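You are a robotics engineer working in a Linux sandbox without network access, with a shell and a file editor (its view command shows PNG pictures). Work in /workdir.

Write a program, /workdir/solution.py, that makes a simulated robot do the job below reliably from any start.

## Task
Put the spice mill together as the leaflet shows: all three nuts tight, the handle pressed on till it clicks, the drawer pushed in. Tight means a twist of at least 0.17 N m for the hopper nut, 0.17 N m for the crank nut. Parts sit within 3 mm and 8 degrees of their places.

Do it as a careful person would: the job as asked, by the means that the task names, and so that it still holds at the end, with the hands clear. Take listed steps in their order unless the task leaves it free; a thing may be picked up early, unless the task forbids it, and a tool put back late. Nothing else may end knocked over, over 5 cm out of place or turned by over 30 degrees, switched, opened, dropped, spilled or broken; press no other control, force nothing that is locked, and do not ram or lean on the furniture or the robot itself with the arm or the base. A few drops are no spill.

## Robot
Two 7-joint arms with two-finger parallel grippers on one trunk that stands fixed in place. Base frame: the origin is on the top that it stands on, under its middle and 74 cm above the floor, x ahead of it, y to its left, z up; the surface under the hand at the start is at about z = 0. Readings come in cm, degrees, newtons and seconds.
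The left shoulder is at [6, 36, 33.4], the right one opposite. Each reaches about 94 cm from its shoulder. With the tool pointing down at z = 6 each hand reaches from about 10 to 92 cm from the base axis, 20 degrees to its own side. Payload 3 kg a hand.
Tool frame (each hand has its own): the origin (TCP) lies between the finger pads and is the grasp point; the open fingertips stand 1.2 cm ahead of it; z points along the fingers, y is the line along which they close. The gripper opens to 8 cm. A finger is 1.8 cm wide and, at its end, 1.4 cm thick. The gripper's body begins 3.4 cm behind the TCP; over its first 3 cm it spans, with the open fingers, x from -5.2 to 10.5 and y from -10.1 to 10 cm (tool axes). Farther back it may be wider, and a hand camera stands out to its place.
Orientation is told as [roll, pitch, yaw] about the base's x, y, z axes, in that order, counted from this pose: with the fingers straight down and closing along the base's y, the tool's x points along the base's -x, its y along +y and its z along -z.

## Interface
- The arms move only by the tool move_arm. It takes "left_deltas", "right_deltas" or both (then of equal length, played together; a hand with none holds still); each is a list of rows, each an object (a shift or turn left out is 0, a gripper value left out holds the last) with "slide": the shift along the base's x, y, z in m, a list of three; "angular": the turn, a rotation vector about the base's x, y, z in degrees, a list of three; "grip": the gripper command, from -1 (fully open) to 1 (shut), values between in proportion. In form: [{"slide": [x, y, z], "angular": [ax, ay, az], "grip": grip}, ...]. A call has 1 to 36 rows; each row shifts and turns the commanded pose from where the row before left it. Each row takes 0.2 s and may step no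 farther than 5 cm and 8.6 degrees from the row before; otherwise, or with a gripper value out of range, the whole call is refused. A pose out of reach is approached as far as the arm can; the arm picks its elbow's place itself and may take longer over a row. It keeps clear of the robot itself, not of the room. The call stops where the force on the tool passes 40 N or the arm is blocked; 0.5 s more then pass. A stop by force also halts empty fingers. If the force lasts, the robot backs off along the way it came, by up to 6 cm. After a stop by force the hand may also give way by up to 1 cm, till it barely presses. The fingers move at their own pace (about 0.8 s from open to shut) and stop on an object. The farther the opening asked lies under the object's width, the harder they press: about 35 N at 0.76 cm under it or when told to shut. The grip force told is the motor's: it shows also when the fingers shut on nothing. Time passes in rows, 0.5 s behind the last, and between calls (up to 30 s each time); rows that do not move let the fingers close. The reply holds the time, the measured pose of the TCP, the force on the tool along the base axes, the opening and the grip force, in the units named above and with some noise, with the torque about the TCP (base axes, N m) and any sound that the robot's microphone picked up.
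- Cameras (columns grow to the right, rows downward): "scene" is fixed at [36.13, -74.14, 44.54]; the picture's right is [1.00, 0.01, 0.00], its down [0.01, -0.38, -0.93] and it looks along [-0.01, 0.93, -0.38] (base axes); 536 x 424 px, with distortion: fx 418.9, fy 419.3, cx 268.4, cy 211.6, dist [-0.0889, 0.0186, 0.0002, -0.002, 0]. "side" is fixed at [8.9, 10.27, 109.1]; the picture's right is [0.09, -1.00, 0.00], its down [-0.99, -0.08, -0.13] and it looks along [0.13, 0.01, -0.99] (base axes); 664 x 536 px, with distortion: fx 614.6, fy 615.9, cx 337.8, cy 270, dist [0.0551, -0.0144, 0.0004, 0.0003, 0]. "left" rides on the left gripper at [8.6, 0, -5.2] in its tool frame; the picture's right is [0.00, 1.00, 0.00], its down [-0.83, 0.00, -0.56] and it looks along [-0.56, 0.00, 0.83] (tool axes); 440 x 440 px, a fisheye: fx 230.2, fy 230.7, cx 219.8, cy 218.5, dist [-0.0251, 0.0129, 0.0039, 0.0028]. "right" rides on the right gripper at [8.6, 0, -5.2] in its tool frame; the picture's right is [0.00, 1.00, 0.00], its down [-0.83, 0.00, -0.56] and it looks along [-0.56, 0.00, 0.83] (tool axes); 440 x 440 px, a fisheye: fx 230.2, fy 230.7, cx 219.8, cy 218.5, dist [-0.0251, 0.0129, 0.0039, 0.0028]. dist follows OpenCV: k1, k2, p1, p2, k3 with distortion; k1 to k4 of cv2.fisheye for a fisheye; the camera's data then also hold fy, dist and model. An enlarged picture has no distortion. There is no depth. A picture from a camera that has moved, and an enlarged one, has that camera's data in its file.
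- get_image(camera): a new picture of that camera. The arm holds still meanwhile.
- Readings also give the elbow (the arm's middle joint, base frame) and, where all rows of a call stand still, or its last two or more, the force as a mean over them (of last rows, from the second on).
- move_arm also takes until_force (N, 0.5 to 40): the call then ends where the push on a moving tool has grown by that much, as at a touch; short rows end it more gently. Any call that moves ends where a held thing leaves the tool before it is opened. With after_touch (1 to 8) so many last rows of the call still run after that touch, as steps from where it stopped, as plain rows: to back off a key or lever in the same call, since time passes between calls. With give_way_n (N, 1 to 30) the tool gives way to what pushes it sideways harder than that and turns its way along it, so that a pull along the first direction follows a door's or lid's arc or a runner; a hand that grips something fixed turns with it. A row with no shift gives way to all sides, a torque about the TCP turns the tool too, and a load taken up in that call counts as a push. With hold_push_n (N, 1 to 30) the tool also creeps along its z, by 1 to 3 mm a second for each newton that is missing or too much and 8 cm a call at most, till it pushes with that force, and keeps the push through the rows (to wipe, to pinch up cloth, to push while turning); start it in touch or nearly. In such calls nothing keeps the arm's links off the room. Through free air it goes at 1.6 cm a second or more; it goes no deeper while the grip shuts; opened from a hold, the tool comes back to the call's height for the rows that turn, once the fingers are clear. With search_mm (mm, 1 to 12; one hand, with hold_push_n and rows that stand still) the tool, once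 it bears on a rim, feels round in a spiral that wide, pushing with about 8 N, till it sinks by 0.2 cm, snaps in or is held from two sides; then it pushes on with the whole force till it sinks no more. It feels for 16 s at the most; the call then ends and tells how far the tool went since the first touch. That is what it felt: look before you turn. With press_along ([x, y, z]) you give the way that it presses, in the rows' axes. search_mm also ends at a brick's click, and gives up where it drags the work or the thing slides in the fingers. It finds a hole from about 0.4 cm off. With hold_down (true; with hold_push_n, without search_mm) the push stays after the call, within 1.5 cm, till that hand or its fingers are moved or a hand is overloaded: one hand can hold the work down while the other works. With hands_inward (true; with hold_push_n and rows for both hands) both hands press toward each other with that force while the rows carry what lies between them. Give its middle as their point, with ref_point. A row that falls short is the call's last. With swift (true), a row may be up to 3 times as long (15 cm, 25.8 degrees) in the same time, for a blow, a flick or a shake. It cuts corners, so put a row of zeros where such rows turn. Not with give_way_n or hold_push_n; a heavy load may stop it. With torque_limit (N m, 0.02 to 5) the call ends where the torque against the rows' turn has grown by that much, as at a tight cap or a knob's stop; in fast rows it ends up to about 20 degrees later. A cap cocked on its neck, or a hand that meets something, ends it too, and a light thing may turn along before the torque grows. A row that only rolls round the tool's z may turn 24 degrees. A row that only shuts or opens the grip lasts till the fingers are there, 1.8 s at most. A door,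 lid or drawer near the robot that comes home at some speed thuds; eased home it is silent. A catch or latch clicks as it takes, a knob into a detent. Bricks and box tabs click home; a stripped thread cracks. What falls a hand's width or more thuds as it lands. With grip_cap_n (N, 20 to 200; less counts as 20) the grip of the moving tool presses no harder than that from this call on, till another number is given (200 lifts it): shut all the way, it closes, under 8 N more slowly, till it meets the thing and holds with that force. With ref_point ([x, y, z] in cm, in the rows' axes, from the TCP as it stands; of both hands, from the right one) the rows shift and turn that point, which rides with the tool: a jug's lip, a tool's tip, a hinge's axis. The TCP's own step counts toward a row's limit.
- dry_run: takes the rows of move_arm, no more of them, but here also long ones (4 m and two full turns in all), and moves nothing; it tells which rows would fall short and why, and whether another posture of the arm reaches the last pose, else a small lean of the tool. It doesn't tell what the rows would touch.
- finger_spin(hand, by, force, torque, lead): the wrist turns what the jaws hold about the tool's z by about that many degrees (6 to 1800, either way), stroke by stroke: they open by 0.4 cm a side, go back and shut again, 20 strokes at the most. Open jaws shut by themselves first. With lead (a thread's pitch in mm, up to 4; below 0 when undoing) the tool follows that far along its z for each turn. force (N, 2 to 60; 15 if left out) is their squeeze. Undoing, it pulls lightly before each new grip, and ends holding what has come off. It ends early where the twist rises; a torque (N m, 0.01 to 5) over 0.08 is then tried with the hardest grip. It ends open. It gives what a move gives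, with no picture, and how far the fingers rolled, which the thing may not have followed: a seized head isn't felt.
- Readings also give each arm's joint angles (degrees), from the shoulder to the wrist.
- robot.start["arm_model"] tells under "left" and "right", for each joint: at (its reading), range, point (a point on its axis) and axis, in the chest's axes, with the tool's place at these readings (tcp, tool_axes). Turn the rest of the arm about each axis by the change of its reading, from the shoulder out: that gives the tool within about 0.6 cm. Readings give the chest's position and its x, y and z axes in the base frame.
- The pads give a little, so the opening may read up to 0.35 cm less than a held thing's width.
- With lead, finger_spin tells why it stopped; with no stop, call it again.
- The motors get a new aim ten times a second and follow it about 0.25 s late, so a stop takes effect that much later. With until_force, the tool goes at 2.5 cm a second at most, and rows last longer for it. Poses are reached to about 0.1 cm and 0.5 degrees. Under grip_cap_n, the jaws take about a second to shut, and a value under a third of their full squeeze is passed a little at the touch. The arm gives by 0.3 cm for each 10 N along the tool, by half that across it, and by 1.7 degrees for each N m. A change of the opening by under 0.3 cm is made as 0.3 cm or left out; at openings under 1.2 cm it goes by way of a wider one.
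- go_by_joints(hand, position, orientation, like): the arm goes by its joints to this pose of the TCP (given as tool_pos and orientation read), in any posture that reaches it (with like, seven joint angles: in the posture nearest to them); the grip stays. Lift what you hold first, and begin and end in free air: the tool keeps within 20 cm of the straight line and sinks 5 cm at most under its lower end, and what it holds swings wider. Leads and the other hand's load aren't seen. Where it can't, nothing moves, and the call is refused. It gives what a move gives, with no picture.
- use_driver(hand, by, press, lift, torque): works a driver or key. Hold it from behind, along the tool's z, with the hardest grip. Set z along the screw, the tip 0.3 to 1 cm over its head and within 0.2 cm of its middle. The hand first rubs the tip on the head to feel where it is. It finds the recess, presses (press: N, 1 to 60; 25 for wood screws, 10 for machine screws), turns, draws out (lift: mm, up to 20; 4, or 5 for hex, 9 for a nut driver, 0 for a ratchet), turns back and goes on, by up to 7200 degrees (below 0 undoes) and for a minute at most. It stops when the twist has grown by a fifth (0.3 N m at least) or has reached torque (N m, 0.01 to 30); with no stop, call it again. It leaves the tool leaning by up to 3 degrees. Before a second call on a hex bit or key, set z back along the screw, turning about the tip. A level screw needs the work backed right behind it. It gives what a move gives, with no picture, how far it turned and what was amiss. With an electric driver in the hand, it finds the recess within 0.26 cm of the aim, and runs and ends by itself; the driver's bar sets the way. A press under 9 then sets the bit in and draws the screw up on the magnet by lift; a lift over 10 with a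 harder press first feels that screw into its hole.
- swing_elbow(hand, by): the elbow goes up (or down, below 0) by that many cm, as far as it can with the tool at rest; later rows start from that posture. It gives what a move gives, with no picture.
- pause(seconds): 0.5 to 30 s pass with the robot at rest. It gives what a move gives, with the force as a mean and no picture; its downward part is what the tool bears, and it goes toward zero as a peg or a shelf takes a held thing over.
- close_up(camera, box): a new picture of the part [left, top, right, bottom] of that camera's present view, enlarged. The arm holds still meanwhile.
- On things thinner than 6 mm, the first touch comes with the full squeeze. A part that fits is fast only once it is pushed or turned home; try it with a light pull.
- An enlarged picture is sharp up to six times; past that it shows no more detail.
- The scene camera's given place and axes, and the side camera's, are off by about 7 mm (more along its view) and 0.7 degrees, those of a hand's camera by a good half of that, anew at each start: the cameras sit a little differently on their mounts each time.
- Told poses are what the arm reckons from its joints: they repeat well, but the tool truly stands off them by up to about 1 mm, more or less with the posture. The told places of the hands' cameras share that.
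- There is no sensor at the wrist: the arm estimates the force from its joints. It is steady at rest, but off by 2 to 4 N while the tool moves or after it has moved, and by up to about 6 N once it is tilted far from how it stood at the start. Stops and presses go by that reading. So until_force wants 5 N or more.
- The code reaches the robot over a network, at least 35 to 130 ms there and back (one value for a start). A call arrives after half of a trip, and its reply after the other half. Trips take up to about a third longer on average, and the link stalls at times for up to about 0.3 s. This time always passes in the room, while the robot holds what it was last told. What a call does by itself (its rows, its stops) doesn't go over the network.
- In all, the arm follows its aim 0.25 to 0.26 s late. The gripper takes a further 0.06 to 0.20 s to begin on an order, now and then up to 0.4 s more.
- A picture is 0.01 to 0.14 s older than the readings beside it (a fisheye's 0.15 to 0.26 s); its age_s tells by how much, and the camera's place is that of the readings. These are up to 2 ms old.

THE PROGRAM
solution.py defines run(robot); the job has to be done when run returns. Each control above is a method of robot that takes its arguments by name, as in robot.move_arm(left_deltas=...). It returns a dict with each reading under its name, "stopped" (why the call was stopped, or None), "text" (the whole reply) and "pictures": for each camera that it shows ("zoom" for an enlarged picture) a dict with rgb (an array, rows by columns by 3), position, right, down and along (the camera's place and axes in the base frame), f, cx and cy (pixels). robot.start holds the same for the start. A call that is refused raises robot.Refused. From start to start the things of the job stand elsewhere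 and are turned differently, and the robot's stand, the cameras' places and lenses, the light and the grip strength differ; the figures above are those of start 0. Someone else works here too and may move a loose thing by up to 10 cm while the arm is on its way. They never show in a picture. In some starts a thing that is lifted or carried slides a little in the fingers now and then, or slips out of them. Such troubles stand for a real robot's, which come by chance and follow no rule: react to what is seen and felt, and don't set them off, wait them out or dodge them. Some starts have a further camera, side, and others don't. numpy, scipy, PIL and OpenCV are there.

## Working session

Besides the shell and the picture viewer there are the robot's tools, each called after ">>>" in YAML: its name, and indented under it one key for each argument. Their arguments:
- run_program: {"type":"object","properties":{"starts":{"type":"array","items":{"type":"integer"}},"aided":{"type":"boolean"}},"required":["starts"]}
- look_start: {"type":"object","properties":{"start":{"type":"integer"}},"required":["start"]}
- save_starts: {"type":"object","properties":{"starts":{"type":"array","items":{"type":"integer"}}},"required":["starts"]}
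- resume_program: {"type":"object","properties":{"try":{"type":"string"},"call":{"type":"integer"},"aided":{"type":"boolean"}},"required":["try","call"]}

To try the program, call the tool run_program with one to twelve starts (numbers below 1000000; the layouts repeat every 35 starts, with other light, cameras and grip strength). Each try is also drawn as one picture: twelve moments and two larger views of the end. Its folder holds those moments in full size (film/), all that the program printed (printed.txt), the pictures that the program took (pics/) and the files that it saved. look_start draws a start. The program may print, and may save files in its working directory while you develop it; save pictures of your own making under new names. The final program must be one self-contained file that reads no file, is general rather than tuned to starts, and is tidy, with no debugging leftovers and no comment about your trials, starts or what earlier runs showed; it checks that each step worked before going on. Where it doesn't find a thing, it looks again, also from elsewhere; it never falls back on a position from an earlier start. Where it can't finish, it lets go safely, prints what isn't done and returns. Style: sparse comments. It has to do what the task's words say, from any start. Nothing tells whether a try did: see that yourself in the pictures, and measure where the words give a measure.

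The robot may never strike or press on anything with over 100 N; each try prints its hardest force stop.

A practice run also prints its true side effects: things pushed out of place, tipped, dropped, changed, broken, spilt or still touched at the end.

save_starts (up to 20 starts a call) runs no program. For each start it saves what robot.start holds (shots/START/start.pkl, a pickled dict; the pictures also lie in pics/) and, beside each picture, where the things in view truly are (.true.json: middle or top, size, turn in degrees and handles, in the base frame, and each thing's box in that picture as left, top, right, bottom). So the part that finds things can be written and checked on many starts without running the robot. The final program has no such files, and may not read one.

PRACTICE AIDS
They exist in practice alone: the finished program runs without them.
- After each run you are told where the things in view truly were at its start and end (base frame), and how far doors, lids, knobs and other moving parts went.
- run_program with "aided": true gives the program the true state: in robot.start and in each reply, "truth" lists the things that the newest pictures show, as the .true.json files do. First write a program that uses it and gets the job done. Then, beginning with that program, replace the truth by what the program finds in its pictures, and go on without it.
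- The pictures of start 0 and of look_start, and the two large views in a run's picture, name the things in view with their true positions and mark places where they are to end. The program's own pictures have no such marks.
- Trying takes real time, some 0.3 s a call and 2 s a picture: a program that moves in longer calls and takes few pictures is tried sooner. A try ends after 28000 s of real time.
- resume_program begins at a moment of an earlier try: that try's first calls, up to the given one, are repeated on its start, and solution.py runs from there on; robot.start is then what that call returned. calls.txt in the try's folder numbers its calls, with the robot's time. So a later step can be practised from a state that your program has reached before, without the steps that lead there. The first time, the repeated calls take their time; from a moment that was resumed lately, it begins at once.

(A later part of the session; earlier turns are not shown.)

```bash
cd /workdir; cat src/b_arm.py
```

```text
# ---------------------------------------------------------------- arm model

LINKS = np.array([[0, 0, 0], [0, 0, 0], [0, 0, 0], [8.25, 0, 31.6], [-8.25, 0, 38.4], [0, 0, 0], [-8.8, 0, 20.7]])


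def bead(a, b, radius, count):
    return [(*p, radius) for p in np.linspace(a, b, count)]


# Spheres (x, y, z, radius) in the frame of each joint; the last frame is the tool's.
LINK_SPHERES = {
    0: bead((0, -6, 0), (0, 6, 0), 6.8, 3),
    2: bead((0, 0, 9), (0, 0, 22), 6.5, 3),
    3: bead((0, -5.5, 0), (0, 5.5, 0), 6.8, 3) + bead((-8.25, 0, 8), (-8.25, 0, 16), 6.5, 2),
    4: bead((0, 0, -16), (0, 0, -8), 7.0, 2) + bead((0, -6, 0), (0, 6, 0), 5.4, 4),
    6: bead((0, 0, -24.5), (0, 0, -14), 5.0, 3) + bead((0, -6, -12.5), (0, 6, -12.5), 3.6, 2)
    + bead((0, -7.3, -8.2), (0, 7.3, -8.2), 3.4, 6) + bead((0, -8.4, -5.3), (0, 8.4, -5.3), 2.3, 11)
    + [(x, y, -4.3, 0.9) for x in (-0.9, 0.9) for y in (-9.2, -6.5, 6.5, 9.2)]
    + [(-4.2, 0, -5.3, 1.3), (-3.0, 0, -7.8, 2.4), (5.5, 0, -8.2, 1.6), (9.2, -0.5, -6.6, 1.6), (9.2, 0.5, -6.6, 1.6)],
}
OWNER = np.concatenate([[link] * len(spheres) for link, spheres in LINK_SPHERES.items()])
LINK_RADII = np.concatenate([np.array(spheres)[:, 3] for spheres in LINK_SPHERES.values()])


def finger_spheres(width):
    shape = [(-0.4, 0.7, 0.6, 0.7), (0.4, 0.7, 0.6, 0.7), (0, 0.9, -0.6, 1.0), (0, 1.5, -2.2, 1.3)]
    return np.array([(x, side * (width / 2 + y), z, r) for side in (-1, 1) for x, y, z, r in shape])


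class Kinematics:
    def __init__(self, model, chest):
        self.shoulder = chest + model['point'][0]
        limit = np.array([125, 100, 115, 176, 142, 155, 166])[:, None]
        self.range = np.clip(np.array(model['range'], float), -limit, limit)
        self.sign = np.where(np.arange(7) % 2, 1.0, np.sign(model['axis'][0][2]))

    def frames(self, q):
        b = np.asarray(q, float) * self.sign
        p, R, out = self.shoulder + np.zeros(b.shape[:-1] + (3,)), np.eye(3), []
        for i in range(7):
            p = p + R @ LINKS[i]
            R = R @ about(2 - i % 2, b[..., i])
            out.append((p, R))
        return out

    def tool(self, q):
        return frame(*self.frames(q)[-1])

    def slack(self, q):
        return np.minimum(q - self.range[:, 0], self.range[:, 1] - q)

    def postures(self, T, step=3.0):
        """All joint angles that put the tool at T, sampled along the last joint."""
        last = np.arange(*self.range[6], step) * self.sign[6]
        b7 = np.tile(last, 4)
        wrist_side, shoulder_side = np.repeat([[1, 1, -1, -1], [1, -1, 1, -1]], len(last), axis=1)
        R6 = T[:3, :3] @ about(2, -b7)
        wrist = T[:3, 3] - self.shoulder - R6 @ LINKS[6]
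        upper, fore = norm(LINKS[3]), norm(LINKS[4])
        with np.errstate(invalid='ignore'):
            b4 = np.degrees(np.arccos((norm(wrist) ** 2 - upper ** 2 - fore ** 2) / (2 * upper * fore)))
            b4 += angle_between(LINKS[3], LINKS[4])
            v4 = about(1, -b4) @ LINKS[3] + LINKS[4]
            v6 = np.einsum('nji,nj->ni', R6, wrist)
            sin5 = -v6[:, 1] / v4[:, 0]
            cos5 = wrist_side * np.sqrt(1 - sin5 ** 2)
        b5 = np.degrees(np.arctan2(sin5, cos5))
        b6 = np.degrees(np.arctan2(v4[:, 0] * cos5, v4[:, 2]) - np.arctan2(v6[:, 0], v6[:, 2]))
        b6 = wrap(b6 - 70) + 70
        R3 = R6 @ about(1, -b6) @ about(2, -b5) @ about(1, -b4) * shoulder_side[:, None, None]
        b1 = np.degrees(np.arctan2(R3[:, 1, 2], R3[:, 0, 2]))
        b2 = shoulder_side * np.degrees(np.arccos(np.clip(R3[:, 2, 2] * shoulder_side, -1, 1)))
        b3 = np.degrees(np.arctan2(R3[:, 2, 1], -R3[:, 2, 0]))
        q = np.c_[b1, b2, b3, b4, b5, b6, b7] * self.sign
        return q[(self.slack(q) > 2).all(1)]

    def awkwardness(self, q):
        near_limit = np.maximum(0, 1 - self.slack(q) / [20, 20, 20, 10, 20, 15, 20]) ** 2
        stretched = np.maximum(0, 65 - q[..., 3]) / 25
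        return (q[..., 0] / 90) ** 4 + (q[..., 2] / 70) ** 2 + (q[..., 4] / 110) ** 2 + 2 * near_limit.sum(-1) + stretched ** 2

    def spheres(self, q, extra):
        """Centres and radii that cover the arm, with extra spheres riding on the tool."""
        frames = self.frames(np.atleast_2d(q))
        centres = []
        for link, spheres in (*LINK_SPHERES.items(), (6, extra)):
            p, R = frames[link]
            centres.append(p[:, None] + np.asarray(spheres)[:, :3] @ R.transpose(0, 2, 1))
        return np.concatenate(centres, 1), np.r_[LINK_RADII, extra[:, 3]]


def block(T, half, rounding=0.0):
    """A box about T with rounded upright edges; a cylinder where the rounding is its half width."""
    return T, np.array(half, float), rounding


def block_distance(blk, points):
    T, half, rounding = blk
    d = np.abs((points - T[:3, 3]) @ T[:3, :3]) - half
    dx, dy = d[..., 0] + rounding, d[..., 1] + rounding
    flat = np.hypot(np.maximum(dx, 0), np.maximum(dy, 0)) + np.minimum(np.maximum(dx, dy), 0) - rounding
    return np.hypot(np.maximum(flat, 0), np.maximum(d[..., 2], 0)) + np.minimum(np.maximum(flat, d[..., 2]), 0)


def gap(blocks, points):
    return min(block_distance(blk, points).min() for blk in blocks)


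def stand_blocks(shoulders):
    blocks = [block(at(z=5), (5.8, 5.8, 5), 5.8), block(at(-2.5, 0, 11.3), (11, 3.2, 2.2)),
              block(at(-12.8, 0, 48, pitch=-19.5), (2.5, 2.5, 40), 2.5)]
    for x, y, _ in shoulders:
        blocks += [block(at(x, y, 14), (6.5, 6.5, 14), 6.5), block(at(x - 4, y, 7.5), (11.9, 9.8, 7.5), 8)]
    return blocks


def margin_blocks(shoulders):
    """Where the robot itself lets no link go, though fingers may."""
    pole = block(at(-12.8, 0, 48, pitch=-19.5), (4.5, 4.5, 40), 4.5)
    return [pole] + [block(at(x - 2, y, 9), (11.9, 9.8, 9), 7) for x, y, _ in shoulders]


class Room:
    """What one arm has to keep clear of, and the search for postures and paths in it."""

    def __init__(self, arm, extra, blocks, other, cell):
        self.arm, self.extra, self.blocks, self.other = arm, extra, blocks, other
        self.stand, self.margins, self.squeeze = cell.stand, cell.margins, cell.squeeze

    def clearance(self, q):
        c, r = self.arm.spheres(q, self.extra)
        owner = np.r_[OWNER, [7] * len(self.extra)]
        clear = np.min([block_distance(blk, c) for blk in self.blocks], 0) + self.squeeze * (owner == 6)
        clear = np.minimum(clear, c[..., 2] + 9 * (owner == 7)) - r - 1.5 * (owner < 6)
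        far, near = owner >= 3, owner <= 2
        for blocks, some in ((self.stand, far), (self.margins, far & (owner < 7))):
            away = np.min([block_distance(blk, c[:, some]) for blk in blocks], 0)
            clear[:, some] = np.minimum(clear[:, some], away - r[some] - 0.3)
        wrist = (owner >= 4) & (np.arange(len(r)) > np.argmax(owner == 4) + 1)
        own = norm(c[:, wrist, None] - c[:, None, near]) - r[wrist, None] - r[near]
        oc, orad = self.other
        square = (c ** 2).sum(-1)[..., None] + (oc ** 2).sum(-1) - 2 * c @ oc.T
        other = np.sqrt(np.maximum(square, 0)) - r[:, None] - orad - 1.0
        return np.minimum(clear.min(1), np.minimum(own.min((1, 2)), other.min((1, 2))))

    def follow(self, poses, start=None, roomy=1.5):
        """Best continuous postures through these tool poses as (cost, postures), or None."""
        steps = [poses[0]]
        for A, B in zip(poses, poses[1:]):
            count = int(max(norm(B[:3, 3] - A[:3, 3]) / 3, norm(turn_between(A, B)) / 15)) + 1
            steps += [blend(A, B, (i + 1) / count) for i in range(count)]
        chain = self.arm.postures(steps[0], 6.0) if start is None else np.array([start])
        chain = chain[np.argsort(self.arm.awkwardness(chain))[:40], None]
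        for T in steps[1:]:
            options = self.arm.postures(T)
            if not len(options) or not len(chain):
                return None
            jump = norm(chain[:, -1, None] - options)
            chain = np.concatenate([chain, options[jump.argmin(1), None]], 1)[jump.min(1) < 32]
        if not len(chain):
            return None
        cost = self.arm.awkwardness(chain).max(1)
        order = np.argsort(cost)
        for pick in (order[:3], order[3::2]):
            if len(pick):
                clear = self.clearance(chain[pick].reshape(-1, 7)).reshape(len(pick), -1).min(1)
                total = np.where(clear > 0, cost[pick] + 2 * np.maximum(0, 1 - clear / roomy) ** 2, np.inf)
                if np.isfinite(total.min()):
                    return total.min(), chain[pick[total.argmin()]]
        return None

    def path(self, start, goal):
        """Joint waypoints from start to goal."""
        for margin in (2.0, 1.0, 0.4) if self.clearance(goal) > -1.3 else ():
            points = self.path_with(start, goal, margin)
            if points:
                return points
        raise Failed('no free path')

    def path_with(self, start, goal, margin):
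        ends = np.minimum(self.clearance(np.array([start, goal])) - 0.15, margin)

        def free(a, b):
            q = np.linspace(a, b, int(np.abs(b - a) @ [1, 1, 0.8, 0.8, 0.4, 0.4, 0.2] / 2) + 2)
            need = np.minimum(ends[0] + margin / 50 * norm(q - start), ends[1] + margin / 50 * norm(q - goal))
            need = np.minimum(need, margin)
            return all((self.clearance(q[s]) >= need[s]).all() for s in (slice(None, None, 7), slice(None)))

        if free(start, goal):
            return [goal]
        raised = [self.raised(q) for q in (start, goal)]
        for a, b in sorted(itertools.product(*raised), key=lambda ab: norm(ab[0] - start) + norm(ab[1] - goal)):
            if free(start, a) and free(b, goal) and free(a, b):
                return self.shortened([start, a, b, goal], free)
        return self.shortened(self.grow(start, goal, raised, free), free)

    def raised(self, q):
        T, out = self.arm.tool(q), [q]
        outward = unit((T[:3, 3] - self.arm.shoulder) * (1, 1, 0))
        for by in (6 * Z, 14 * Z, 24 * Z, 8 * Z + 10 * outward):
            options = self.arm.postures(shifted(T, by))
            if len(options):
                out.append(options[norm(options - q).argmin()])
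        return out

    def grow(self, start, goal, raised, free):
        """Two random trees that grow toward each other."""
        rng = np.random.default_rng(0)
        trees = [[(root, None)] + [(q, 0) for q in more[1:] if free(root, q)]
                 for root, more in zip((start, goal), raised)]

        def extend(tree, aim, steps):
            index = norm(np.array([q for q, _ in tree]) - aim).argmin()
            for _ in range(steps):
                q = tree[index][0]
                new = q + (aim - q) * min(1, 30 / (norm(aim - q) + 1e-9))
                if not free(q, new):
                    break
                tree.append((new, index))
                index = len(tree) - 1
                if norm(new - aim) < 1e-6:
                    break
            return index

        def branch(tree, index):
            return [] if index is None else [tree[index][0]] + branch(tree, tree[index][1])

        for i in range(500):
            aim = start + rng.uniform() * (goal - start) + rng.normal(0, 20 + i / 10, 7)
            aim = np.clip(aim, self.arm.range[:, 0] + 6, np.minimum(self.arm.range[:, 1] - 6, 168))
            aim[5] = min(aim[5], 130)
            a, b = i % 2, 1 - i % 2
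            tips = {a: extend(trees[a], aim, 2)}
            tips[b] = extend(trees[b], trees[a][tips[a]][0], 20)
            if norm(trees[0][tips[0]][0] - trees[1][tips[1]][0]) < 1e-6:
                return branch(trees[0], tips[0])[::-1] + branch(trees[1], tips[1])[1:]
        return []

    @staticmethod
    def shortened(points, free):
        out, i = [], 0
        while i < len(points) - 1:
            i = next(j for j in range(len(points) - 1, i, -1) if j == i + 1 or free(points[i], points[j]))
            out.append(points[i])
        return out
```

```bash
cd /workdir; wc -l src/*.py; cat tools/build.py; awk 'length>125 {print FILENAME":"FNR": "$0}' src/*.py
```

```text
    99 src/a_geom.py
   247 src/b_arm.py
   300 src/c_eye.py
   206 src/d_parts.py
   206 src/e_robot.py
   170 src/f_look.py
   416 src/g_move.py
   339 src/h_steps.py
   199 src/i_drawer.py
   228 src/j_find.py
    78 src/k_run.py
  2488 total
import sys,glob,re
final='--final' in sys.argv
extra=[a for a in sys.argv[1:] if a.endswith('.py')]
ck=[a for a in sys.argv[1:] if a.endswith('.pkl')]
def source(final=False,extra=()):
    s=''.join(open(f).read() for f in sorted(glob.glob('/workdir/src/*.py')))
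    if final: s=''.join(l for l in s.splitlines(True) if not l.rstrip().endswith('#D'))
    else: s+=open('/workdir/tools/dbg.py').read()+''.join(open(f).read() for f in extra)
    return s.rstrip()+'\n'
if __name__=='__main__':
    s=source(final,extra)
    import json; s=s.replace('LAYOUTS=None','LAYOUTS='+repr({k:[{a:t[a] for a in('name','centre','yaw')} for t in v] for k,v in json.load(open('/workdir/truth_all.json')).items()}))
    if ck:
        import base64,pickle; b=open(ck[0],'rb').read(); s=s.replace('RESUME=None','RESUME='+repr(base64.b64encode(b))); s=s.replace('FIRST:',(re.findall(r'ck_(\d+)',ck[0]) or ['0'])[0]+':'); print('resume at call',pickle.loads(b)['ncalls'])
    compile(s,'solution.py','exec'); open('/workdir/solution.py','w').write(s); print(len(s.splitlines()),'lines')
src/b_arm.py:81:         return (q[..., 0] / 90) ** 4 + (q[..., 2] / 70) ** 2 + (q[..., 4] / 110) ** 2 + 2 * near_limit.sum(-1) + stretched ** 2
src/d_parts.py:187:         return [usual] + [rest for rest in self.kind.rests if rest is not usual and self.tumbled and self.kind is not SPINDLE]
src/d_parts.py:204:                for hx, hy, y, low, high in ((1.0, 0.72, 0.66, -0.7, 1.25), (1.15, 0.8, 1.5, -1.8, -0.6), (1.2, 1.0, 1.9, -4, -1.7))]
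src/e_robot.py:205:         walls = [slab(50, 150, 0, 150, x=123.5)] + [slab(150, 50, 0, 150, y=side * (y + 50)) for side, y in self.sides.items()]
src/f_look.py:47:     points = washer.middle + washer.kind.middle[2] * Z + lifted(circle(1), 0)[:, None] * (BORES[washer.kind] + margins[:, None])
src/f_look.py:65:     found = search(view, part.mesh, poses, grid(reach, reach / 6, np.eye(3)[:2 + perched]), reach / 6, screens, 1 + 2 * perched)
src/f_look.py:136:                  for pitches in (range(-8, 9, 4), range(12, 40, 5), range(-37, -11, 5), range(42, 90, 6), range(-84, -40, 6))]
src/f_look.py:139:     log('inspect', part.kind.name, round(score, 2), 'change', fmt(inv(tool) @ part.pose @ inv(hand.grasp)), dbg_held(part))  #D
src/f_look.py:140:     dbg('held ' + part.kind.name, view, [(mesh, part.pose)], screens, kind=part.kind.name, tool=tool, w=hand.width, before=T)  #D
src/f_look.py:157:     pairs = [(a[0] + b[0] / 2 + norm(a[2] - b[2]) / 100, a[2], b[2]) for a in stations for b in stations if norm(a[1] - b[1]) > 7]
src/j_find.py:150:         lesser = [other for other in known if cell.unseen and other.kind.radius < part.kind.radius and other.kind is not HOLDER]
```

```bash
cd /workdir; grep -n "#D" src/*.py | cut -c1-200
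```

```text
src/e_robot.py:61:        if self.held and abs(self.width - self.span) > 0.12: log('WIDTH', self.span, self.width)  #D
src/e_robot.py:106:            log('REFUSED', self.name, why, self.q, q.round(1), self.other.q)  #D
src/e_robot.py:122:        watch(self.cell)  #D
src/e_robot.py:193:        dbg_call(self, control, arguments, reply)  #D
src/f_look.py:52:    log('mouth', np.median(ends.reshape(2, -1).mean(0)))  #D
src/f_look.py:69:    dbg('sight ' + kind.name, view, [(part.mesh, pose)], screens, kind=kind.name, tool=hand.pose, w=hand.width)  #D
src/f_look.py:72:    log('sight', kind.name, round(score, 2), fmt(pose), 'moved', fmt(inv(part.pose) @ pose))  #D
src/f_look.py:111:    log('offset', part.kind.name, round(score, 2), fmt(inv(part.pose) @ pose))  #D
src/f_look.py:112:    dbg('seat ' + part.kind.name, view, [(mesh, pose)], screens, kind=part.kind.name, tool=hand.pose, w=hand.width)  #D
src/f_look.py:139:    log('inspect', part.kind.name, round(score, 2), 'change', fmt(inv(tool) @ part.pose @ inv(hand.grasp)), dbg_held(part))  #D
src/f_look.py:140:    dbg('held ' + part.kind.name, view, [(mesh, part.pose)], screens, kind=part.kind.name, tool=tool, w=hand.width, before=T)  #D
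src/f_look.py:170:    log('calibrated', hand.name, x.round(3), round(score, 2))  #D
src/g_move.py:188:    log('gripped', brief(hand.cell.state, hand.name))  #D
src/g_move.py:215:    log('put', brief(hand.cell.state, hand.name))  #D
src/g_move.py:249:    log('shift', part.kind.name, move.hand.name, round(move.cost, 2), fmt(part.pose @ move.grasp @ DOWN), fmt(move.goal))  #D
src/g_move.py:300:    log('push', part.kind.name, hand.name, fmt(start @ DOWN), fmt(end @ DOWN))  #D
src/g_move.py:329:            log('tip', part.kind.name, hand.name, fmt(goal))  #D
src/g_move.py:345:        log('fit plan', part.kind.name, move.hand.name, round(move.cost, 2), move.width, fmt(move.grasp @ DOWN))  #D
src/g_move.py:357:        log('squeeze', cell.squeeze)  #D
src/g_move.py:378:        log('showing', showing(hand, base, hand.pose))  #D
src/g_move.py:389:    log('aligned', brief(hand.cell.state, hand.name))  #D
src/g_move.py:396:    log('lowered', (hand.pose - T)[:3, 3].round(2), brief(hand.cell.state, hand.name))  #D
src/g_move.py:400:            log('felt', (hand.pose - T)[:3, 3].round(2), brief(hand.cell.state, hand.name))  #D
src/g_move.py:412:        log('pecked', np.round(offset, 2), round((T - hand.pose)[:3, 3] @ way, 2), brief(hand.cell.state, hand.name))  #D
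src/h_steps.py:30:    tlog(hand.cell, part)  #D
src/h_steps.py:72:    log('square', round(score, 2), round(yaw_of(inv(spindle.pose) @ pose), 1))  #D
src/h_steps.py:73:    dbg('square', view, [(SPINDLE.mesh, pose)], screens)  #D
src/h_steps.py:90:    tlog(cell, part)  #D
src/h_steps.py:110:            log('pressed', push, round((hand.pose - T)[2, 3], 2), brief(cell.state, hand.name))  #D
src/h_steps.py:114:    offset_along(hand, part, Z, 2)  #D
src/h_steps.py:115:    tlog(cell, part, crank)  #D
src/h_steps.py:180:        widths = [hand.width]  #D
src/h_steps.py:183:            widths.append(hand.width)  #D
src/h_steps.py:184:        log('twists', np.round(felt, 2), np.mean(felt).round(2), widths)  #D
src/h_steps.py:193:            log('stroke', round(nut.to_turn), brief(hand.cell.state, hand.name))  #D
src/h_steps.py:238:        ylog(hand.cell, nut)  #D
src/h_steps.py:241:    ylog(hand.cell, nut)  #D
src/h_steps.py:243:    tlog(hand.cell, nut)  #D
src/h_steps.py:291:    log('stop', helper.name, fmt(T @ DOWN), q.round(), strokes[3], fmt(strokes[1] @ DOWN))  #D
src/h_steps.py:312:    log('crank', round(score, 2), fmt(inv(hub) @ pose))  #D
src/h_steps.py:313:    dbg('crank', view, [(mesh, pose)], screens)  #D
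src/h_steps.py:331:        tlog(cell, crank, cell.parts['crank nut'], cell.parts['spindle'])  #D
src/i_drawer.py:51:    log('slid', (hand.pose - T)[:3, 3].round(2), brief(cell.state, hand.name))  #D
src/i_drawer.py:57:    tlog(cell, part)  #D
src/i_drawer.py:74:    log('closed', (hand.pose - T)[:3, 3] @ way, brief(cell.state, hand.name), fmt(inv(cell.case.pose) @ T @ DOWN))  #D
src/i_drawer.py:84:    tlog(cell, part)  #D
src/i_drawer.py:180:            log('drag', brief(cell.state, hand.name))  #D
src/i_drawer.py:194:        log('room', [T[:2, 3].round().tolist() for T in route], [part.kind.name for part in in_way])  #D
src/j_find.py:79:            DBG['shares'] = 0, 0, 0  #D
src/j_find.py:82:        DBG['shares'] = self.free[shape].mean(), like.mean(), grey.mean()  #D
src/j_find.py:111:        dbg_found(outlook, part, view, first, score, pose)  #D
src/j_find.py:123:    dbg_found(outlook, part, view, score, score, pose)  #D
src/j_find.py:135:            dbg_found(outlook, part, view, score, score, pose)  #D
src/j_find.py:147:    dbg('wide', view, tool=hand.pose, w=hand.width, hand=hand.name, qs=[g.q for g in cell.hands])  #D
src/j_find.py:188:            log('front', round(contrast, 2))  #D
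src/j_find.py:189:            dbg('front', view)  #D
src/j_find.py:211:    dbg_survey(cell)  #D
src/k_run.py:48:            log('FAILED', why)  #D
src/k_run.py:64:        log('STEP', steps[0][0])  #D
src/k_run.py:67:        checkpoint(cell, str(len(STEPS) - len(steps)))  #D
```

```bash
cd /workdir; cat src/f_look.py; sed -n 75,85p src/b_arm.py; sed -n 178,206p src/d_parts.py; sed -n 198,206p src/e_robot.py
```

```text
# ---------------------------------------------------------------- looking

def back(T, by):
    return T @ at(z=-by)


def park(hand):
    if np.abs(hand.q - hand.home).max() > 15:
        hand.travel(hand.home)


def go_to_any(cell, poses):
    """Brings the handier hand to the handiest of these poses, the first ones preferred, and returns it."""
    plans = []
    for hand in cell.hands:
        room = hand.room(alone=True)
        for rank, T in enumerate(poses):
            plan = room.follow([T])
            if plan:
                cost = plan[0] + norm(plan[1][0] - hand.q) / 100 + rank / len(poses) + 3 * bool(hand.held)
                plans.append((cost, hand, T, plan[1][0]))
    if not plans:
        raise Failed('no hand gets there to look')
    _, hand, T, q = min(plans, key=best)
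    park(hand.other)
    hand.travel(q, T)
    return hand


def look_at(cell, point, distance, slant, yaws):
    """Aims a hand's camera at the point, looking down at this slant in one of these directions."""
    aim = at(*-apply(CAMERA, distance * Z))
    return go_to_any(cell, [at(*point, yaw, 34 - slant) @ DOWN @ aim for yaw in yaws])


def screens_for(hand, part):
    others = [p for p in hand.cell.parts.values() if p not in (part, hand.held) and p.pose is not None
              and p.kind is not LEAFLET and norm(p.middle - part.middle) < p.kind.radius + part.kind.radius + 3]
    return hand.screens + [(p.kind.mesh, p.pose) for p in others]


def countersunk(view, washer):
    """Whether the upper face of a nut or the collar ends well outside its bore."""
    margins = np.arange(0.25, -0.12, -0.01)
    points = washer.middle + washer.kind.middle[2] * Z + lifted(circle(1), 0)[:, None] * (BORES[washer.kind] + margins[:, None])
    light = sample(np.log(blurred(view.rgb, 1.0) + 25), view.project(points))
    steps = norm(light[:, 3:] - light[:, :-3])
    edged = steps > 0.03 + 3 * np.median(steps[:, :8])
    ends = np.where(edged.any(1), margins[edged.argmax(1) + 2], 0)
    log('mouth', np.median(ends.reshape(2, -1).mean(0)))  #D
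    return np.median(ends.reshape(2, -1).mean(0)) > 0.085


def sight(hand, part, reach=0.8):
    """Measures a part near where it is thought to be: level on the table, or any way if it is loose on the mill."""
    kind, screens, start = part.kind, screens_for(hand, part), part.pose
    view, eye = hand.zoom(part.points, reach + 0.3), (hand.pose @ CAMERA)[:3, 3]
    perched = part.seat is None and start[2, 3] > 5
    swing = min(np.degrees(reach / kind.radius), 15) if kind.period or abs(start[2, 2]) < 0.5 else 0
    middle, T = part.middle, shifted(start, -start[2, 3] * Z * (kind is CASE))
    poses = [frame(middle, turn(tilt + a * Z)) @ shifted(T, -middle)
             for a in np.unique(np.linspace(-swing, swing, 5)) for tilt in grid(14 * perched, 7)]
    found = search(view, part.mesh, poses, grid(reach, reach / 6, np.eye(3)[:2 + perched]), reach / 6, screens, 1 + 2 * perched)
    spread = (0.3, 0.3, 0.05 if kind is CASE else 0.15, 4 * perched, 4 * perched, swing)
    score, pose = max((refine([view], part.mesh, T, spread, 0.2, screens, pivot=kind.middle) for _, T in found or [(0, T)]),
                      key=best)
    dbg('sight ' + kind.name, view, [(part.mesh, pose)], screens, kind=kind.name, tool=hand.pose, w=hand.width)  #D
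    if kind is not CASE and start[2, 3] < 5:
        pose = shifted(pose, (middle - eye) / (middle - eye)[2] * (start - pose)[2, 3])
    log('sight', kind.name, round(score, 2), fmt(pose), 'moved', fmt(inv(part.pose) @ pose))  #D
    if score < kind.sure:
        raise Failed(f'the {kind.name} is not where it was')
    hand.cell.place(part, pose)
    if kind in BORES and part.tumbled and abs(pose[2, 2]) > 0.9 and countersunk(view, part) != (pose[2, 2] < 0):
        part.pose = pose @ TWINS[kind][1]
        raise Failed(f'the {kind.name} lies the other way up')


def showing(hand, part, T):
    """How much of the part's outline the hand's camera would see with the tool at T."""
    view = copy.copy(hand.cell.lenses[hand.name])
    view.told = T @ CAMERA
    screens = [(mesh, T @ inv(hand.pose) @ S) for mesh, S in hand.screens]
    return len(traced(view, part.mesh, part.pose, screens)[0]) / 500


def peek(hand, part):
    """Measures the part from a little aside, if there is a place where the hand's load does not hide it."""
    here, room = hand.pose, hand.room()
    ways = [[here, shifted(here, z * Z), shifted(here, part.pose[:3, :3] @ (x, y, z))]
            for x, y, z in itertools.product((-12, -8, 0, 8, 12), (0, 5), (8, 16))]
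    views = sorted(((showing(hand, part, way[-1]), way) for way in ways), key=best, reverse=True)
    way = next((way for share, way in views if share > 0.1 and room.follow(way, hand.q)), None)
    if way:
        for T in way[1:]:
            hand.line(T, 2.0)
        sight(hand, part)
        for T in way[-2::-1]:
            hand.line(T, 2.0)


def offset_along(hand, part, way, reach):
    """How far a fitted part stands off its seat along this way; infinite if it is not seen there."""
    mesh, screens = part.kind.mesh, screens_for(hand, part)
    view = hand.zoom(np.r_[part.points, part.points + reach * way], 0.6)
    found = search(view, mesh, [part.pose], np.arange(-0.2, reach, 0.1)[:, None] * way, 0.12, screens, 2)
    spread = (*(0.06 + 0.2 * np.abs(way)), 1, 1, 2)
    score, pose = max([(0.0, part.pose)] + [refine([view], mesh, T, spread, 0.15, screens) for _, T in found], key=best)
    log('offset', part.kind.name, round(score, 2), fmt(inv(part.pose) @ pose))  #D
    dbg('seat ' + part.kind.name, view, [(mesh, pose)], screens, kind=part.kind.name, tool=hand.pose, w=hand.width)  #D
    return (pose - part.pose)[:3, 3] @ way if score >= part.kind.sure else np.inf


def inspect(hand):
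    """Measures how the held part sits in the fingers, and tells whether it is seen well."""
    part, tool = hand.held, hand.pose
    T, screens, mesh = tool @ hand.grasp, hand.screens[:1], part.kind.mesh
    points = apply(T, mesh.points)
    view = hand.zoom(points, 0.6)

    def fitted(pose, swing):
        spread, pivot = (0.2, 0.1, 0.2, swing / 3, swing, swing / 2), apply(inv(pose), tool[:3, 3])
        score, pose = refine([view], mesh, pose, spread, 0.25, screens, tool[:3, :3], pivot)
        slid = norm(apply(pose @ inv(T), tool[:3, 3]) - tool[:3, 3])
        risen = max(0, apply(pose - T, part.kind.middle)[2] - 0.4)
        return score - 0.015 * slid - 0.1 * risen - norm(turn_between(T, pose)) / 500 - swing / 100, pose

    score, part.pose = max(fitted(T, 0), fitted(T, 3), key=best)
    if score < 0.6:
        down = unit(tool[2, 1] * tool[:3, 1] - Z)
        shifts = np.concatenate([grid(1.1, 0.15, (tool[:3, 0], tool[:3, 2])) + k * down for k in range(4)])
        view = view if score > part.kind.sure + 0.1 else hand.zoom(np.r_[points, points + 3 * down], 1)
        found = [search(view, mesh, [tool @ at(pitch=pitch) @ hand.grasp for pitch in pitches], shifts, 0.15, screens, 2)
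                 for pitches in (range(-8, 9, 4), range(12, 40, 5), range(-37, -11, 5), range(42, 90, 6), range(-84, -40, 6))]
        others = [fitted(pose, 4) for _, pose in itertools.chain(*found)]
        score, part.pose = max([(score, part.pose)] + [(s - 0.02, pose) for s, pose in others], key=best)
    log('inspect', part.kind.name, round(score, 2), 'change', fmt(inv(tool) @ part.pose @ inv(hand.grasp)), dbg_held(part))  #D
    dbg('held ' + part.kind.name, view, [(mesh, part.pose)], screens, kind=part.kind.name, tool=tool, w=hand.width, before=T)  #D
    # The drawer fits closely, and how it was taken is known better than a picture shows it.
    if score >= part.kind.sure and not (part.kind is DRAWER and alike(T, part.pose, 0.45, 3.5)):
        hand.grasp = inv(tool) @ part.pose
    return score >= part.kind.sure


def calibrate(hand):
    """Finds the camera's true place on the hand from views of the case."""
    cell, case = hand.cell, hand.cell.parts['case']
    park(hand.other)
    room, views, stations = hand.room(), [], []
    spins = np.array([-160, -45, 70])
    for shift in grid(12, 4):
        plan = room.follow([at(*(case.pose[:3, 3] + shift)[:2], 24) @ DOWN])
        if plan and room.clearance(np.c_[np.tile(plan[1][0, :6], (3, 1)), spins]).min() > 1:
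            stations.append((plan[0] + norm(shift) / 6, shift, plan[1][0]))
    pairs = [(a[0] + b[0] / 2 + norm(a[2] - b[2]) / 100, a[2], b[2]) for a in stations for b in stations if norm(a[1] - b[1]) > 7]
    if not pairs:
        raise Failed(f'the {hand.name} hand does not get over the case')
    _, first, second = min(pairs, key=best)
    for q in [np.r_[first[:6], last] for last in sorted(spins, key=lambda a: -abs(a - second[6]))] + [second]:
        hand.travel(q)
        views.append(hand.zoom(case.points, 2))
    x = None
    for reach in (1.2, 0.3):
        x, score = fit(views, CASE.mesh, lambda x, _: case.pose @ at(x[6], x[7], 0, x[8]), [0.5] * 8 + [2], reach,
                       mount_of=lambda x: nudge(x[:6]), start=x)
    hand.mount = nudge(x[:6])
    cell.place(case, case.pose @ at(x[6], x[7], 0, x[8]))
    log('calibrated', hand.name, x.round(3), round(score, 2))  #D
        q = np.c_[b1, b2, b3, b4, b5, b6, b7] * self.sign
        return q[(self.slack(q) > 2).all(1)]

    def awkwardness(self, q):
        near_limit = np.maximum(0, 1 - self.slack(q) / [20, 20, 20, 10, 20, 15, 20]) ** 2
        stretched = np.maximum(0, 65 - q[..., 3]) / 25
        return (q[..., 0] / 90) ** 4 + (q[..., 2] / 70) ** 2 + (q[..., 4] / 110) ** 2 + 2 * near_limit.sum(-1) + stretched ** 2

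    def spheres(self, q, extra):
        """Centres and radii that cover the arm, with extra spheres riding on the tool."""
        frames = self.frames(np.atleast_2d(q))

    def grudge(self, hand, grasp):
        """An extra cost for grasps like those already tried."""
        return sum(0.4 for h, g in self.tried if h is hand and norm(turn_between(g, grasp)) < 25)

    @property
    def rests(self):
        """The ways it may lie on the table, the likeliest first."""
        usual = self.kind.rests[self.kind in (SPINDLE, HANDLE)]
        return [usual] + [rest for rest in self.kind.rests if rest is not usual and self.tumbled and self.kind is not SPINDLE]

    @property
    def middle(self):
        return apply(self.pose, self.kind.middle)

    @property
    def points(self):
        return apply(self.pose, self.kind.mesh.points)

    @property
    def blocks(self):
        return [(self.pose @ T, half, rounding) for T, half, rounding in self.kind.blocks]


def gripper_mesh(width):
    fingers = [prism(oblong(hx, hy, y=side * (width / 2 + y)), low, high) for side in (-1, 1)
               for hx, hy, y, low, high in ((1.0, 0.72, 0.66, -0.7, 1.25), (1.15, 0.8, 1.5, -1.8, -0.6), (1.2, 1.0, 1.9, -4, -1.7))]
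    return Mesh(*fingers, prism(oblong(2.1, 10.2), -9, -3.3))

        if self.moving:
            self.call('pause', seconds=0.5)

    def blocks(self, without=()):
        """The things on the table, the wall behind it, and the sides, of which no more is free than the parts need."""
        for side in (-1, 1):
            self.sides[side] = max([self.sides[side]] + [side * part.middle[1] + 14 for part in self.known])
        walls = [slab(50, 150, 0, 150, x=123.5)] + [slab(150, 50, 0, 150, y=side * (y + 50)) for side, y in self.sides.items()]
        return walls + self.unseen + [blk for part in self.known if part not in without for blk in part.blocks]
```

```bash
cd /workdir; cat src/h_steps.py
```

```text
# ---------------------------------------------------------------- parts that are set on from above

THREAD, LEAD, CRANK_FOOT = 0.6, 0.1, 14.35


def from_above(base, seat, kind, pitches, high, low=0.0):
    seats = [seat @ at(yaw=yaw) for yaw in range(0, 360, kind.period or 20)]
    return Fitting(base, seats, pitches, [(0, 0, high), (0, 0, low + 0.4)])


def drop_in(cell, part, fitting, near, slack=0.4):
    """Lowers the part on its seat from a height near it, and returns the move with the part still in the hand."""
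    move = fetch(cell, part, fitting)
    T = line_up(move, fitting.base, (0, 0, near))
    feel_in(move.hand, shifted(T, (fitting.way[-1][2] - 0.4) * Z), slack)
    return move


def leave(move, base):
    hand, part = move.hand, move.hand.held
    part.seat = inv(hand.cell.case.pose) @ base.pose @ move.goal
    let_go(hand, base.pose @ move.goal, move.width + 0.9, retreat(hand.pose))


def check_seat(hand, part, slack=0.25):
    """Looks whether the part is down on its seat; if not, it counts as loose again."""
    height = offset_along(hand, part, Z, 2.5)
    tlog(hand.cell, part)  #D
    if height > slack:
        part.seat, part.pose = None, shifted(part.pose, (height if np.isfinite(height) else 0.8) * Z)
        raise Failed(f'the {part.kind.name} does not sit in its place')
    return height


def fit_spindle(cell, part):
    move = drop_in(cell, part, from_above(cell.case, at(z=BEARING - 0.95), SPINDLE, (0, 20, -20, 70), 5), 1.5)
    leave(move, cell.case)
    check_seat(move.hand, part, 0.4)


def fit_ring(cell, part):
    move = drop_in(cell, part, from_above(cell.case, at(z=6.95), RING, (45,), 10.5, 0.8), 2.3)
    leave(move, cell.case)
    check_seat(move.hand, part, 0.4)


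def fit_hopper(cell, part):
    move = drop_in(cell, part, from_above(cell.case, at(z=CASE_TOP), HOPPER, (0, 20), 9), 3.7)
    leave(move, cell.case)
    check_seat(move.hand, part, 0.4)
    cell.case.mesh = MILL.mesh


def fit_collar(cell, part):
    move = drop_in(cell, part, from_above(cell.case, at(z=13.1), COLLAR, (0, 20), 5.5), 3.6)
    leave(move, cell.case)
    check_seat(move.hand, part, 0.4)


def hover(cell, height):
    return go_to_any(cell, [at(*cell.case.pose[:2, 3], height, yaw) @ DOWN for yaw in sorted(range(-180, 180, 30), key=abs)])


def measure_square(hand):
    """Measures how the spindle's square is turned."""
    spindle = hand.cell.parts['spindle']
    view, screens = hand.zoom(apply(spindle.pose, [8 * Z, 11 * Z]), 0.6), screens_for(hand, spindle)
    score, pose = max((refine([view], SPINDLE.mesh, spindle.pose @ at(yaw=yaw), (0.05, 0.05, 0.05, 0, 0, 10), 0.15, screens)
                       for yaw in range(0, 90, 15)), key=best)
    log('square', round(score, 2), round(yaw_of(inv(spindle.pose) @ pose), 1))  #D
    dbg('square', view, [(SPINDLE.mesh, pose)], screens)  #D
    spindle.seat = spindle.seat @ at(yaw=yaw_of(inv(spindle.pose) @ pose))
    spindle.pose = hand.cell.case.pose @ spindle.seat


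def empty_hands(cell):
    for hand in cell.hands:
        if hand.held:
            set_down(hand)


def fit_crank(cell, part):
    empty_hands(cell)
    measure_square(hover(cell, 21))
    square = at(z=CRANK_FOOT, yaw=yaw_of(cell.parts['spindle'].seat))
    fitting = from_above(cell.case, square, SPINDLE, (0,), 4)
    leave(drop_in(cell, part, fitting, 2.3), cell.case)
    tlog(cell, part)  #D
    try:
        measure_crank(hover(cell, 22))
    except Failed:
        part.seat = None
        raise


def fit_handle(cell, part):
    crank = cell.parts['crank']
    if part.tried and abs(measure_crank(hover(cell, 22))) > 15:
        empty_hands(cell)
        point_crank(cell, crank)
    move = fetch(cell, part, from_above(crank, at(STUD_X, 0, 0.78), HANDLE, (0, 20, 50, 70, 80, 90), 4, 1.0))
    hand, clicks = move.hand, cell.clicks
    T = line_up(move, crank, (0, 0, 2.0))
    peck_in(hand, shifted(T, 0.7 * Z), -Z, lifted([(0, 0), *circle(0.22, count=6), *circle(0.42, count=8)], 0), 0.35)
    for push in (15, 21, 28):
        if cell.clicks == clicks and (hand.pose - T)[2, 3] > -1:
            hand.play([{}] * 12, hold_push_n=push, press_along=[0, 0, -1])
            log('pressed', push, round((hand.pose - T)[2, 3], 2), brief(cell.state, hand.name))  #D
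    if cell.clicks == clicks:
        raise Failed('the handle does not click')
    leave(move, crank)
    offset_along(hand, part, Z, 2)  #D
    tlog(cell, part, crank)  #D


# ---------------------------------------------------------------- nuts

def set_nut(cell, part, seat):
    """Sets a nut on the start of its thread."""
    move = drop_in(cell, part, from_above(cell.case, seat, part.kind, (0,), 4, THREAD), 1.9, 0.22)
    leave(move, cell.case)
    part.to_turn = 360 * THREAD / LEAD
    if check_seat(move.hand, part, THREAD + 0.4) < 0.2 and part.kind is NUT:
        part.seat, part.pose = None, part.pose @ TWINS[NUT][1]
        raise Failed('the hopper nut is upside down and misses its thread')


def roll(angle, step):
    count = int(abs(angle) / step - 1e-6) + 1
    return [{'angular': [0, 0, angle / count]}] * count


def plan_strokes(room, centre, swing):
    """The best turn of the tool for strokes about this centre, as (cost, pose, posture above it, swing), or None."""
    plans = []
    for yaw in range(0, 360, 15):
        T = at(*centre, yaw) @ DOWN
        plan = room.follow([shifted(T, 5 * Z), T, T @ at(yaw=-swing), T @ at(yaw=swing)])
        if plan:
            plans.append((plan[0], T, plan[1][0], swing))
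    return min(plans, key=best, default=None)


def nut_centre(nut):
    return nut.pose[:3, 3] + (1.7 if nut.kind is CAP else 1.5) * Z


def choose_turner(cell, nut):
    """The hand that turns this nut best, and its plan of strokes."""
    for swing in (45, 30, 20):
        plans = [(hand, plan_strokes(hand.room(3.4, (nut,), alone=True), nut_centre(nut), swing)) for hand in cell.hands]
        plans = [(plan[0] + norm(plan[2] - hand.q) / 100, hand, plan) for hand, plan in plans if plan]
        if plans:
            return min(plans, key=best)[1:]
    raise Failed(f'no way to turn the {nut.kind.name}')


def over_nut(hand, strokes):
    hand.grip(3.4)
    hand.travel(strokes[2], shifted(strokes[1], 5 * Z))


def run_down(hand, nut, centre, swing):
    """Turns a nut in strokes about the tool's pose centre; tells whether it stands, with the pads slipping round it."""

    def rolled():
        return swing - wrap(yaw_of(hand.pose) - yaw_of(centre))

    def stroke(grip, angle, step, **options):
        if rolled() > 5:
            hand.play([{'grip': opening(3.4)}] + roll(rolled(), 22))
        rows = hand.rows(blend(hand.pose, middle @ at(yaw=-swing), 0.7))
        return hand.play(rows + [{'grip': grip}] + roll(-angle, step), **options)

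    def twists(grip):
        stroke(grip, 5, 5)
        felt = [hand.read('moment')[2]]
        widths = [hand.width]  #D
        while rolled() < min(2 * swing, 60) - 3 and hand.width > 1.8:
            felt.append(hand.play(roll(-5, 5))[f'{hand.name}_moment'][2])
            widths.append(hand.width)  #D
        log('twists', np.round(felt, 2), np.mean(felt).round(2), widths)  #D
        return np.clip(felt, np.median(felt) - 0.12, np.median(felt) + 0.12).mean()

    # The twist reads noisily and the crank nut's joint is soft, so it has to be felt over several strokes.
    middle, firm = centre, 0
    for _ in range(14):
        while nut.to_turn > -20:
            stroke(1, min(2 * swing, nut.to_turn + 30), 15, torque_limit=0.7)
            nut.to_turn -= max(rolled() - 3, 10)
            log('stroke', round(nut.to_turn), brief(hand.cell.state, hand.name))  #D
            if hand.width < 1.8:
                return False
            middle = shifted(centre, 0.5 * (hand.pose - centre)[:3, 3] * (1, 1, 0))
        idle = twists(opening(3.4))
        twist = twists(1) - idle
        firm = firm + 1 if twist > 0.09 else max(firm - 1, 0)
        if hand.width < 1.8 or firm == (3 if nut.kind is CAP else 2):
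            return hand.width > 1.8
        nut.to_turn = 60 if twist < 0.06 else 20
    return False


def jerk_tight(hand, centre, swing):
    """Quick strokes, in which the pads strike the nut's corners, twist harder than the grip can in slow ones."""
    angle = min(2 * swing, 23.7 * max(2 * swing // 23.7, 2))
    stroke = [{**row, 'grip': 1} for row in roll(-angle, 24)] + [{'grip': opening(3.1)}] + roll(angle, 24)
    for _ in range(4):
        hand.settle(centre @ at(yaw=-angle / 2))
        if hand.play(2 * stroke)['stopped']:
            raise Failed('the fingers met something beside the nut')


def reach_round(hand, nut, strokes):
    middle = frame(nut_centre(nut), strokes[1][:3, :3])
    hand.settle(shifted(middle, 2.5 * Z))
    if hand.touch(middle, 0.5, 10) and norm((hand.pose - middle)[:3, 3]) > 0.5:
        raise Failed(f'the fingers met something at the {nut.kind.name}')
    return middle


def draw_off(hand):
    hand.grip(3.4)
    hand.line(back(hand.pose, 5))
    hand.way_out = [hand.pose]
    sight(hand, hand.cell.case)


def screw(hand, nut, strokes):
    over_nut(hand, strokes)
    sight(hand, hand.cell.case)
    tight = run_down(hand, nut, reach_round(hand, nut, strokes), strokes[3])
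    grip = hand.read('grip_force')
    draw_off(hand)
    for _ in range(sum(tight and grip < weak for weak in (36, 29))):
        ylog(hand.cell, nut)  #D
        jerk_tight(hand, reach_round(hand, nut, strokes), strokes[3])
        draw_off(hand)
    ylog(hand.cell, nut)  #D
    height = offset_along(hand, nut, Z, 1.2)
    tlog(hand.cell, nut)  #D
    if height == np.inf:
        nut.seat = None
    if not tight or height > 0.3:
        raise Failed(f'the {nut.kind.name} is not tight on its seat')


def fit_hopper_nut(cell, part):
    if part.seat is None:
        taken = [other.seat[0, 3] for other in cell.parts.values() if other.kind is NUT and other.seat is not None]
        set_nut(cell, part, at(-taken[0] if taken else STUD_X, 0, 9.1))
    hand, strokes = choose_turner(cell, part)
    park(hand.other)
    screw(hand, part, strokes)


def plan_stop(cell, cap):
    """Poses for one hand to stand in the crank's way while the other turns the crank nut."""
    crank, stops = cell.parts['crank'], []
    for hand in cell.hands:
        room = hand.room(0, alone=True)
        for yaw, tilt, flip in itertools.product(range(0, 360, 15), (60, 75, 90), (0, 180)):
            T = at(*cap.pose[:2, 3], 0, yaw) @ at(7, 0, 14.1, pitch=tilt) @ at(yaw=flip) @ DOWN
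            plan = abs(wrap(yaw - yaw_of(crank.pose))) > 35 and room.follow([back(T, 6), T])
            if plan:
                stops.append((plan[0], hand, T, plan[1]))
    stops.sort(key=best)
    for swing in (45, 30):
        plans = []
        for cost, helper, T, postures in stops[:40]:
            room = helper.other.room(3.4, (cap,))
            centres, radii = helper.arm.spheres(postures[-1], finger_spheres(0))
            room.other = centres[0], radii
            strokes = plan_strokes(room, nut_centre(cap), swing)
            if strokes:
                plans.append((cost + strokes[0], helper, T, postures[0], strokes))
            if len(plans) == 6:
                break
        if plans:
            return min(plans, key=best)[1:]
    raise Failed('no way to hold the crank')


def fit_crank_nut(cell, part):
    if part.seat is None:
        set_nut(cell, part, at(z=15.15))
    measure_crank(hover(cell, 22))
    helper, T, q, strokes = plan_stop(cell, part)
    log('stop', helper.name, fmt(T @ DOWN), q.round(), strokes[3], fmt(strokes[1] @ DOWN))  #D
    park(helper.other)
    helper.grip(0)
    helper.travel(q, back(T, 6))
    helper.touch(T, 0.5, 10)
    part.to_turn += 90 + (yaw_of(cell.parts['crank'].pose) - heading((T - part.pose)[:3, 3]) - 12) % 360
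    screw(helper.other, part, strokes)
    helper.back_out()


def measure_crank(hand):
    """Measures which way the fitted crank points."""
    cell, crank = hand.cell, hand.cell.parts['crank']
    hub = cell.case.pose @ at(z=CRANK_FOOT)
    view = hand.zoom(apply(hub, lifted(circle(8.5), 1)))
    handle = cell.parts['handle']
    screens = [(mesh, T) for mesh, T in screens_for(hand, crank) if mesh is not HANDLE.mesh]
    mesh = CRANK.mesh if handle.seat is None else CRANK.mesh.joined(HANDLE.mesh, at(STUD_X, 0, 0.75))
    poses = [hub @ at(yaw=yaw, pitch=droop) for yaw in range(0, 360, 4) for droop in (0, 5, 11)]
    found = search(view, mesh, poses, grid(0.2, 0.2), 0.25, screens, 3)
    score, pose = max((refine([view], mesh, T, (0.1, 0.1, 0.1, 2, 2, 4), 0.3, screens) for _, T in found), key=best)
    log('crank', round(score, 2), fmt(inv(hub) @ pose))  #D
    dbg('crank', view, [(mesh, pose)], screens)  #D
    if score < CRANK.sure:
        raise Failed('the crank is not seen on the spindle')
    crank.seat = at(z=CRANK_FOOT, yaw=yaw_of(inv(hub) @ pose))
    if handle.seat is not None:
        handle.seat = crank.seat @ at(STUD_X, 0, 0.75)
    cell.place(cell.case, cell.case.pose)
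    return yaw_of(crank.seat)


def point_crank(cell, crank):
    """Swings the crank by its nut, the way that tightens, till it points along the case."""
    hand, strokes = choose_turner(cell, cell.parts['crank nut'])
    _, middle, _, swing = strokes
    park(hand.other)
    over_nut(hand, strokes)
    for tries in range(5):
        angle = (measure_crank(hand) + 15) % 360 - 15
        tlog(cell, crank, cell.parts['crank nut'], cell.parts['spindle'])  #D
        if abs(angle) < 2 + 0.5 * tries:
            return
        count = int(abs(angle) / 2 / swing) + 1
        for _ in range(count):
            hand.line(middle @ at(yaw=-angle / count / 2), 1.0, 8)
            hand.play([{'grip': 1}] + roll(-angle / count, 8) + [{}, {'grip': opening(3.4)}])
        hand.line(shifted(middle, 5 * Z))
    raise Failed('the crank does not point along the case')
```

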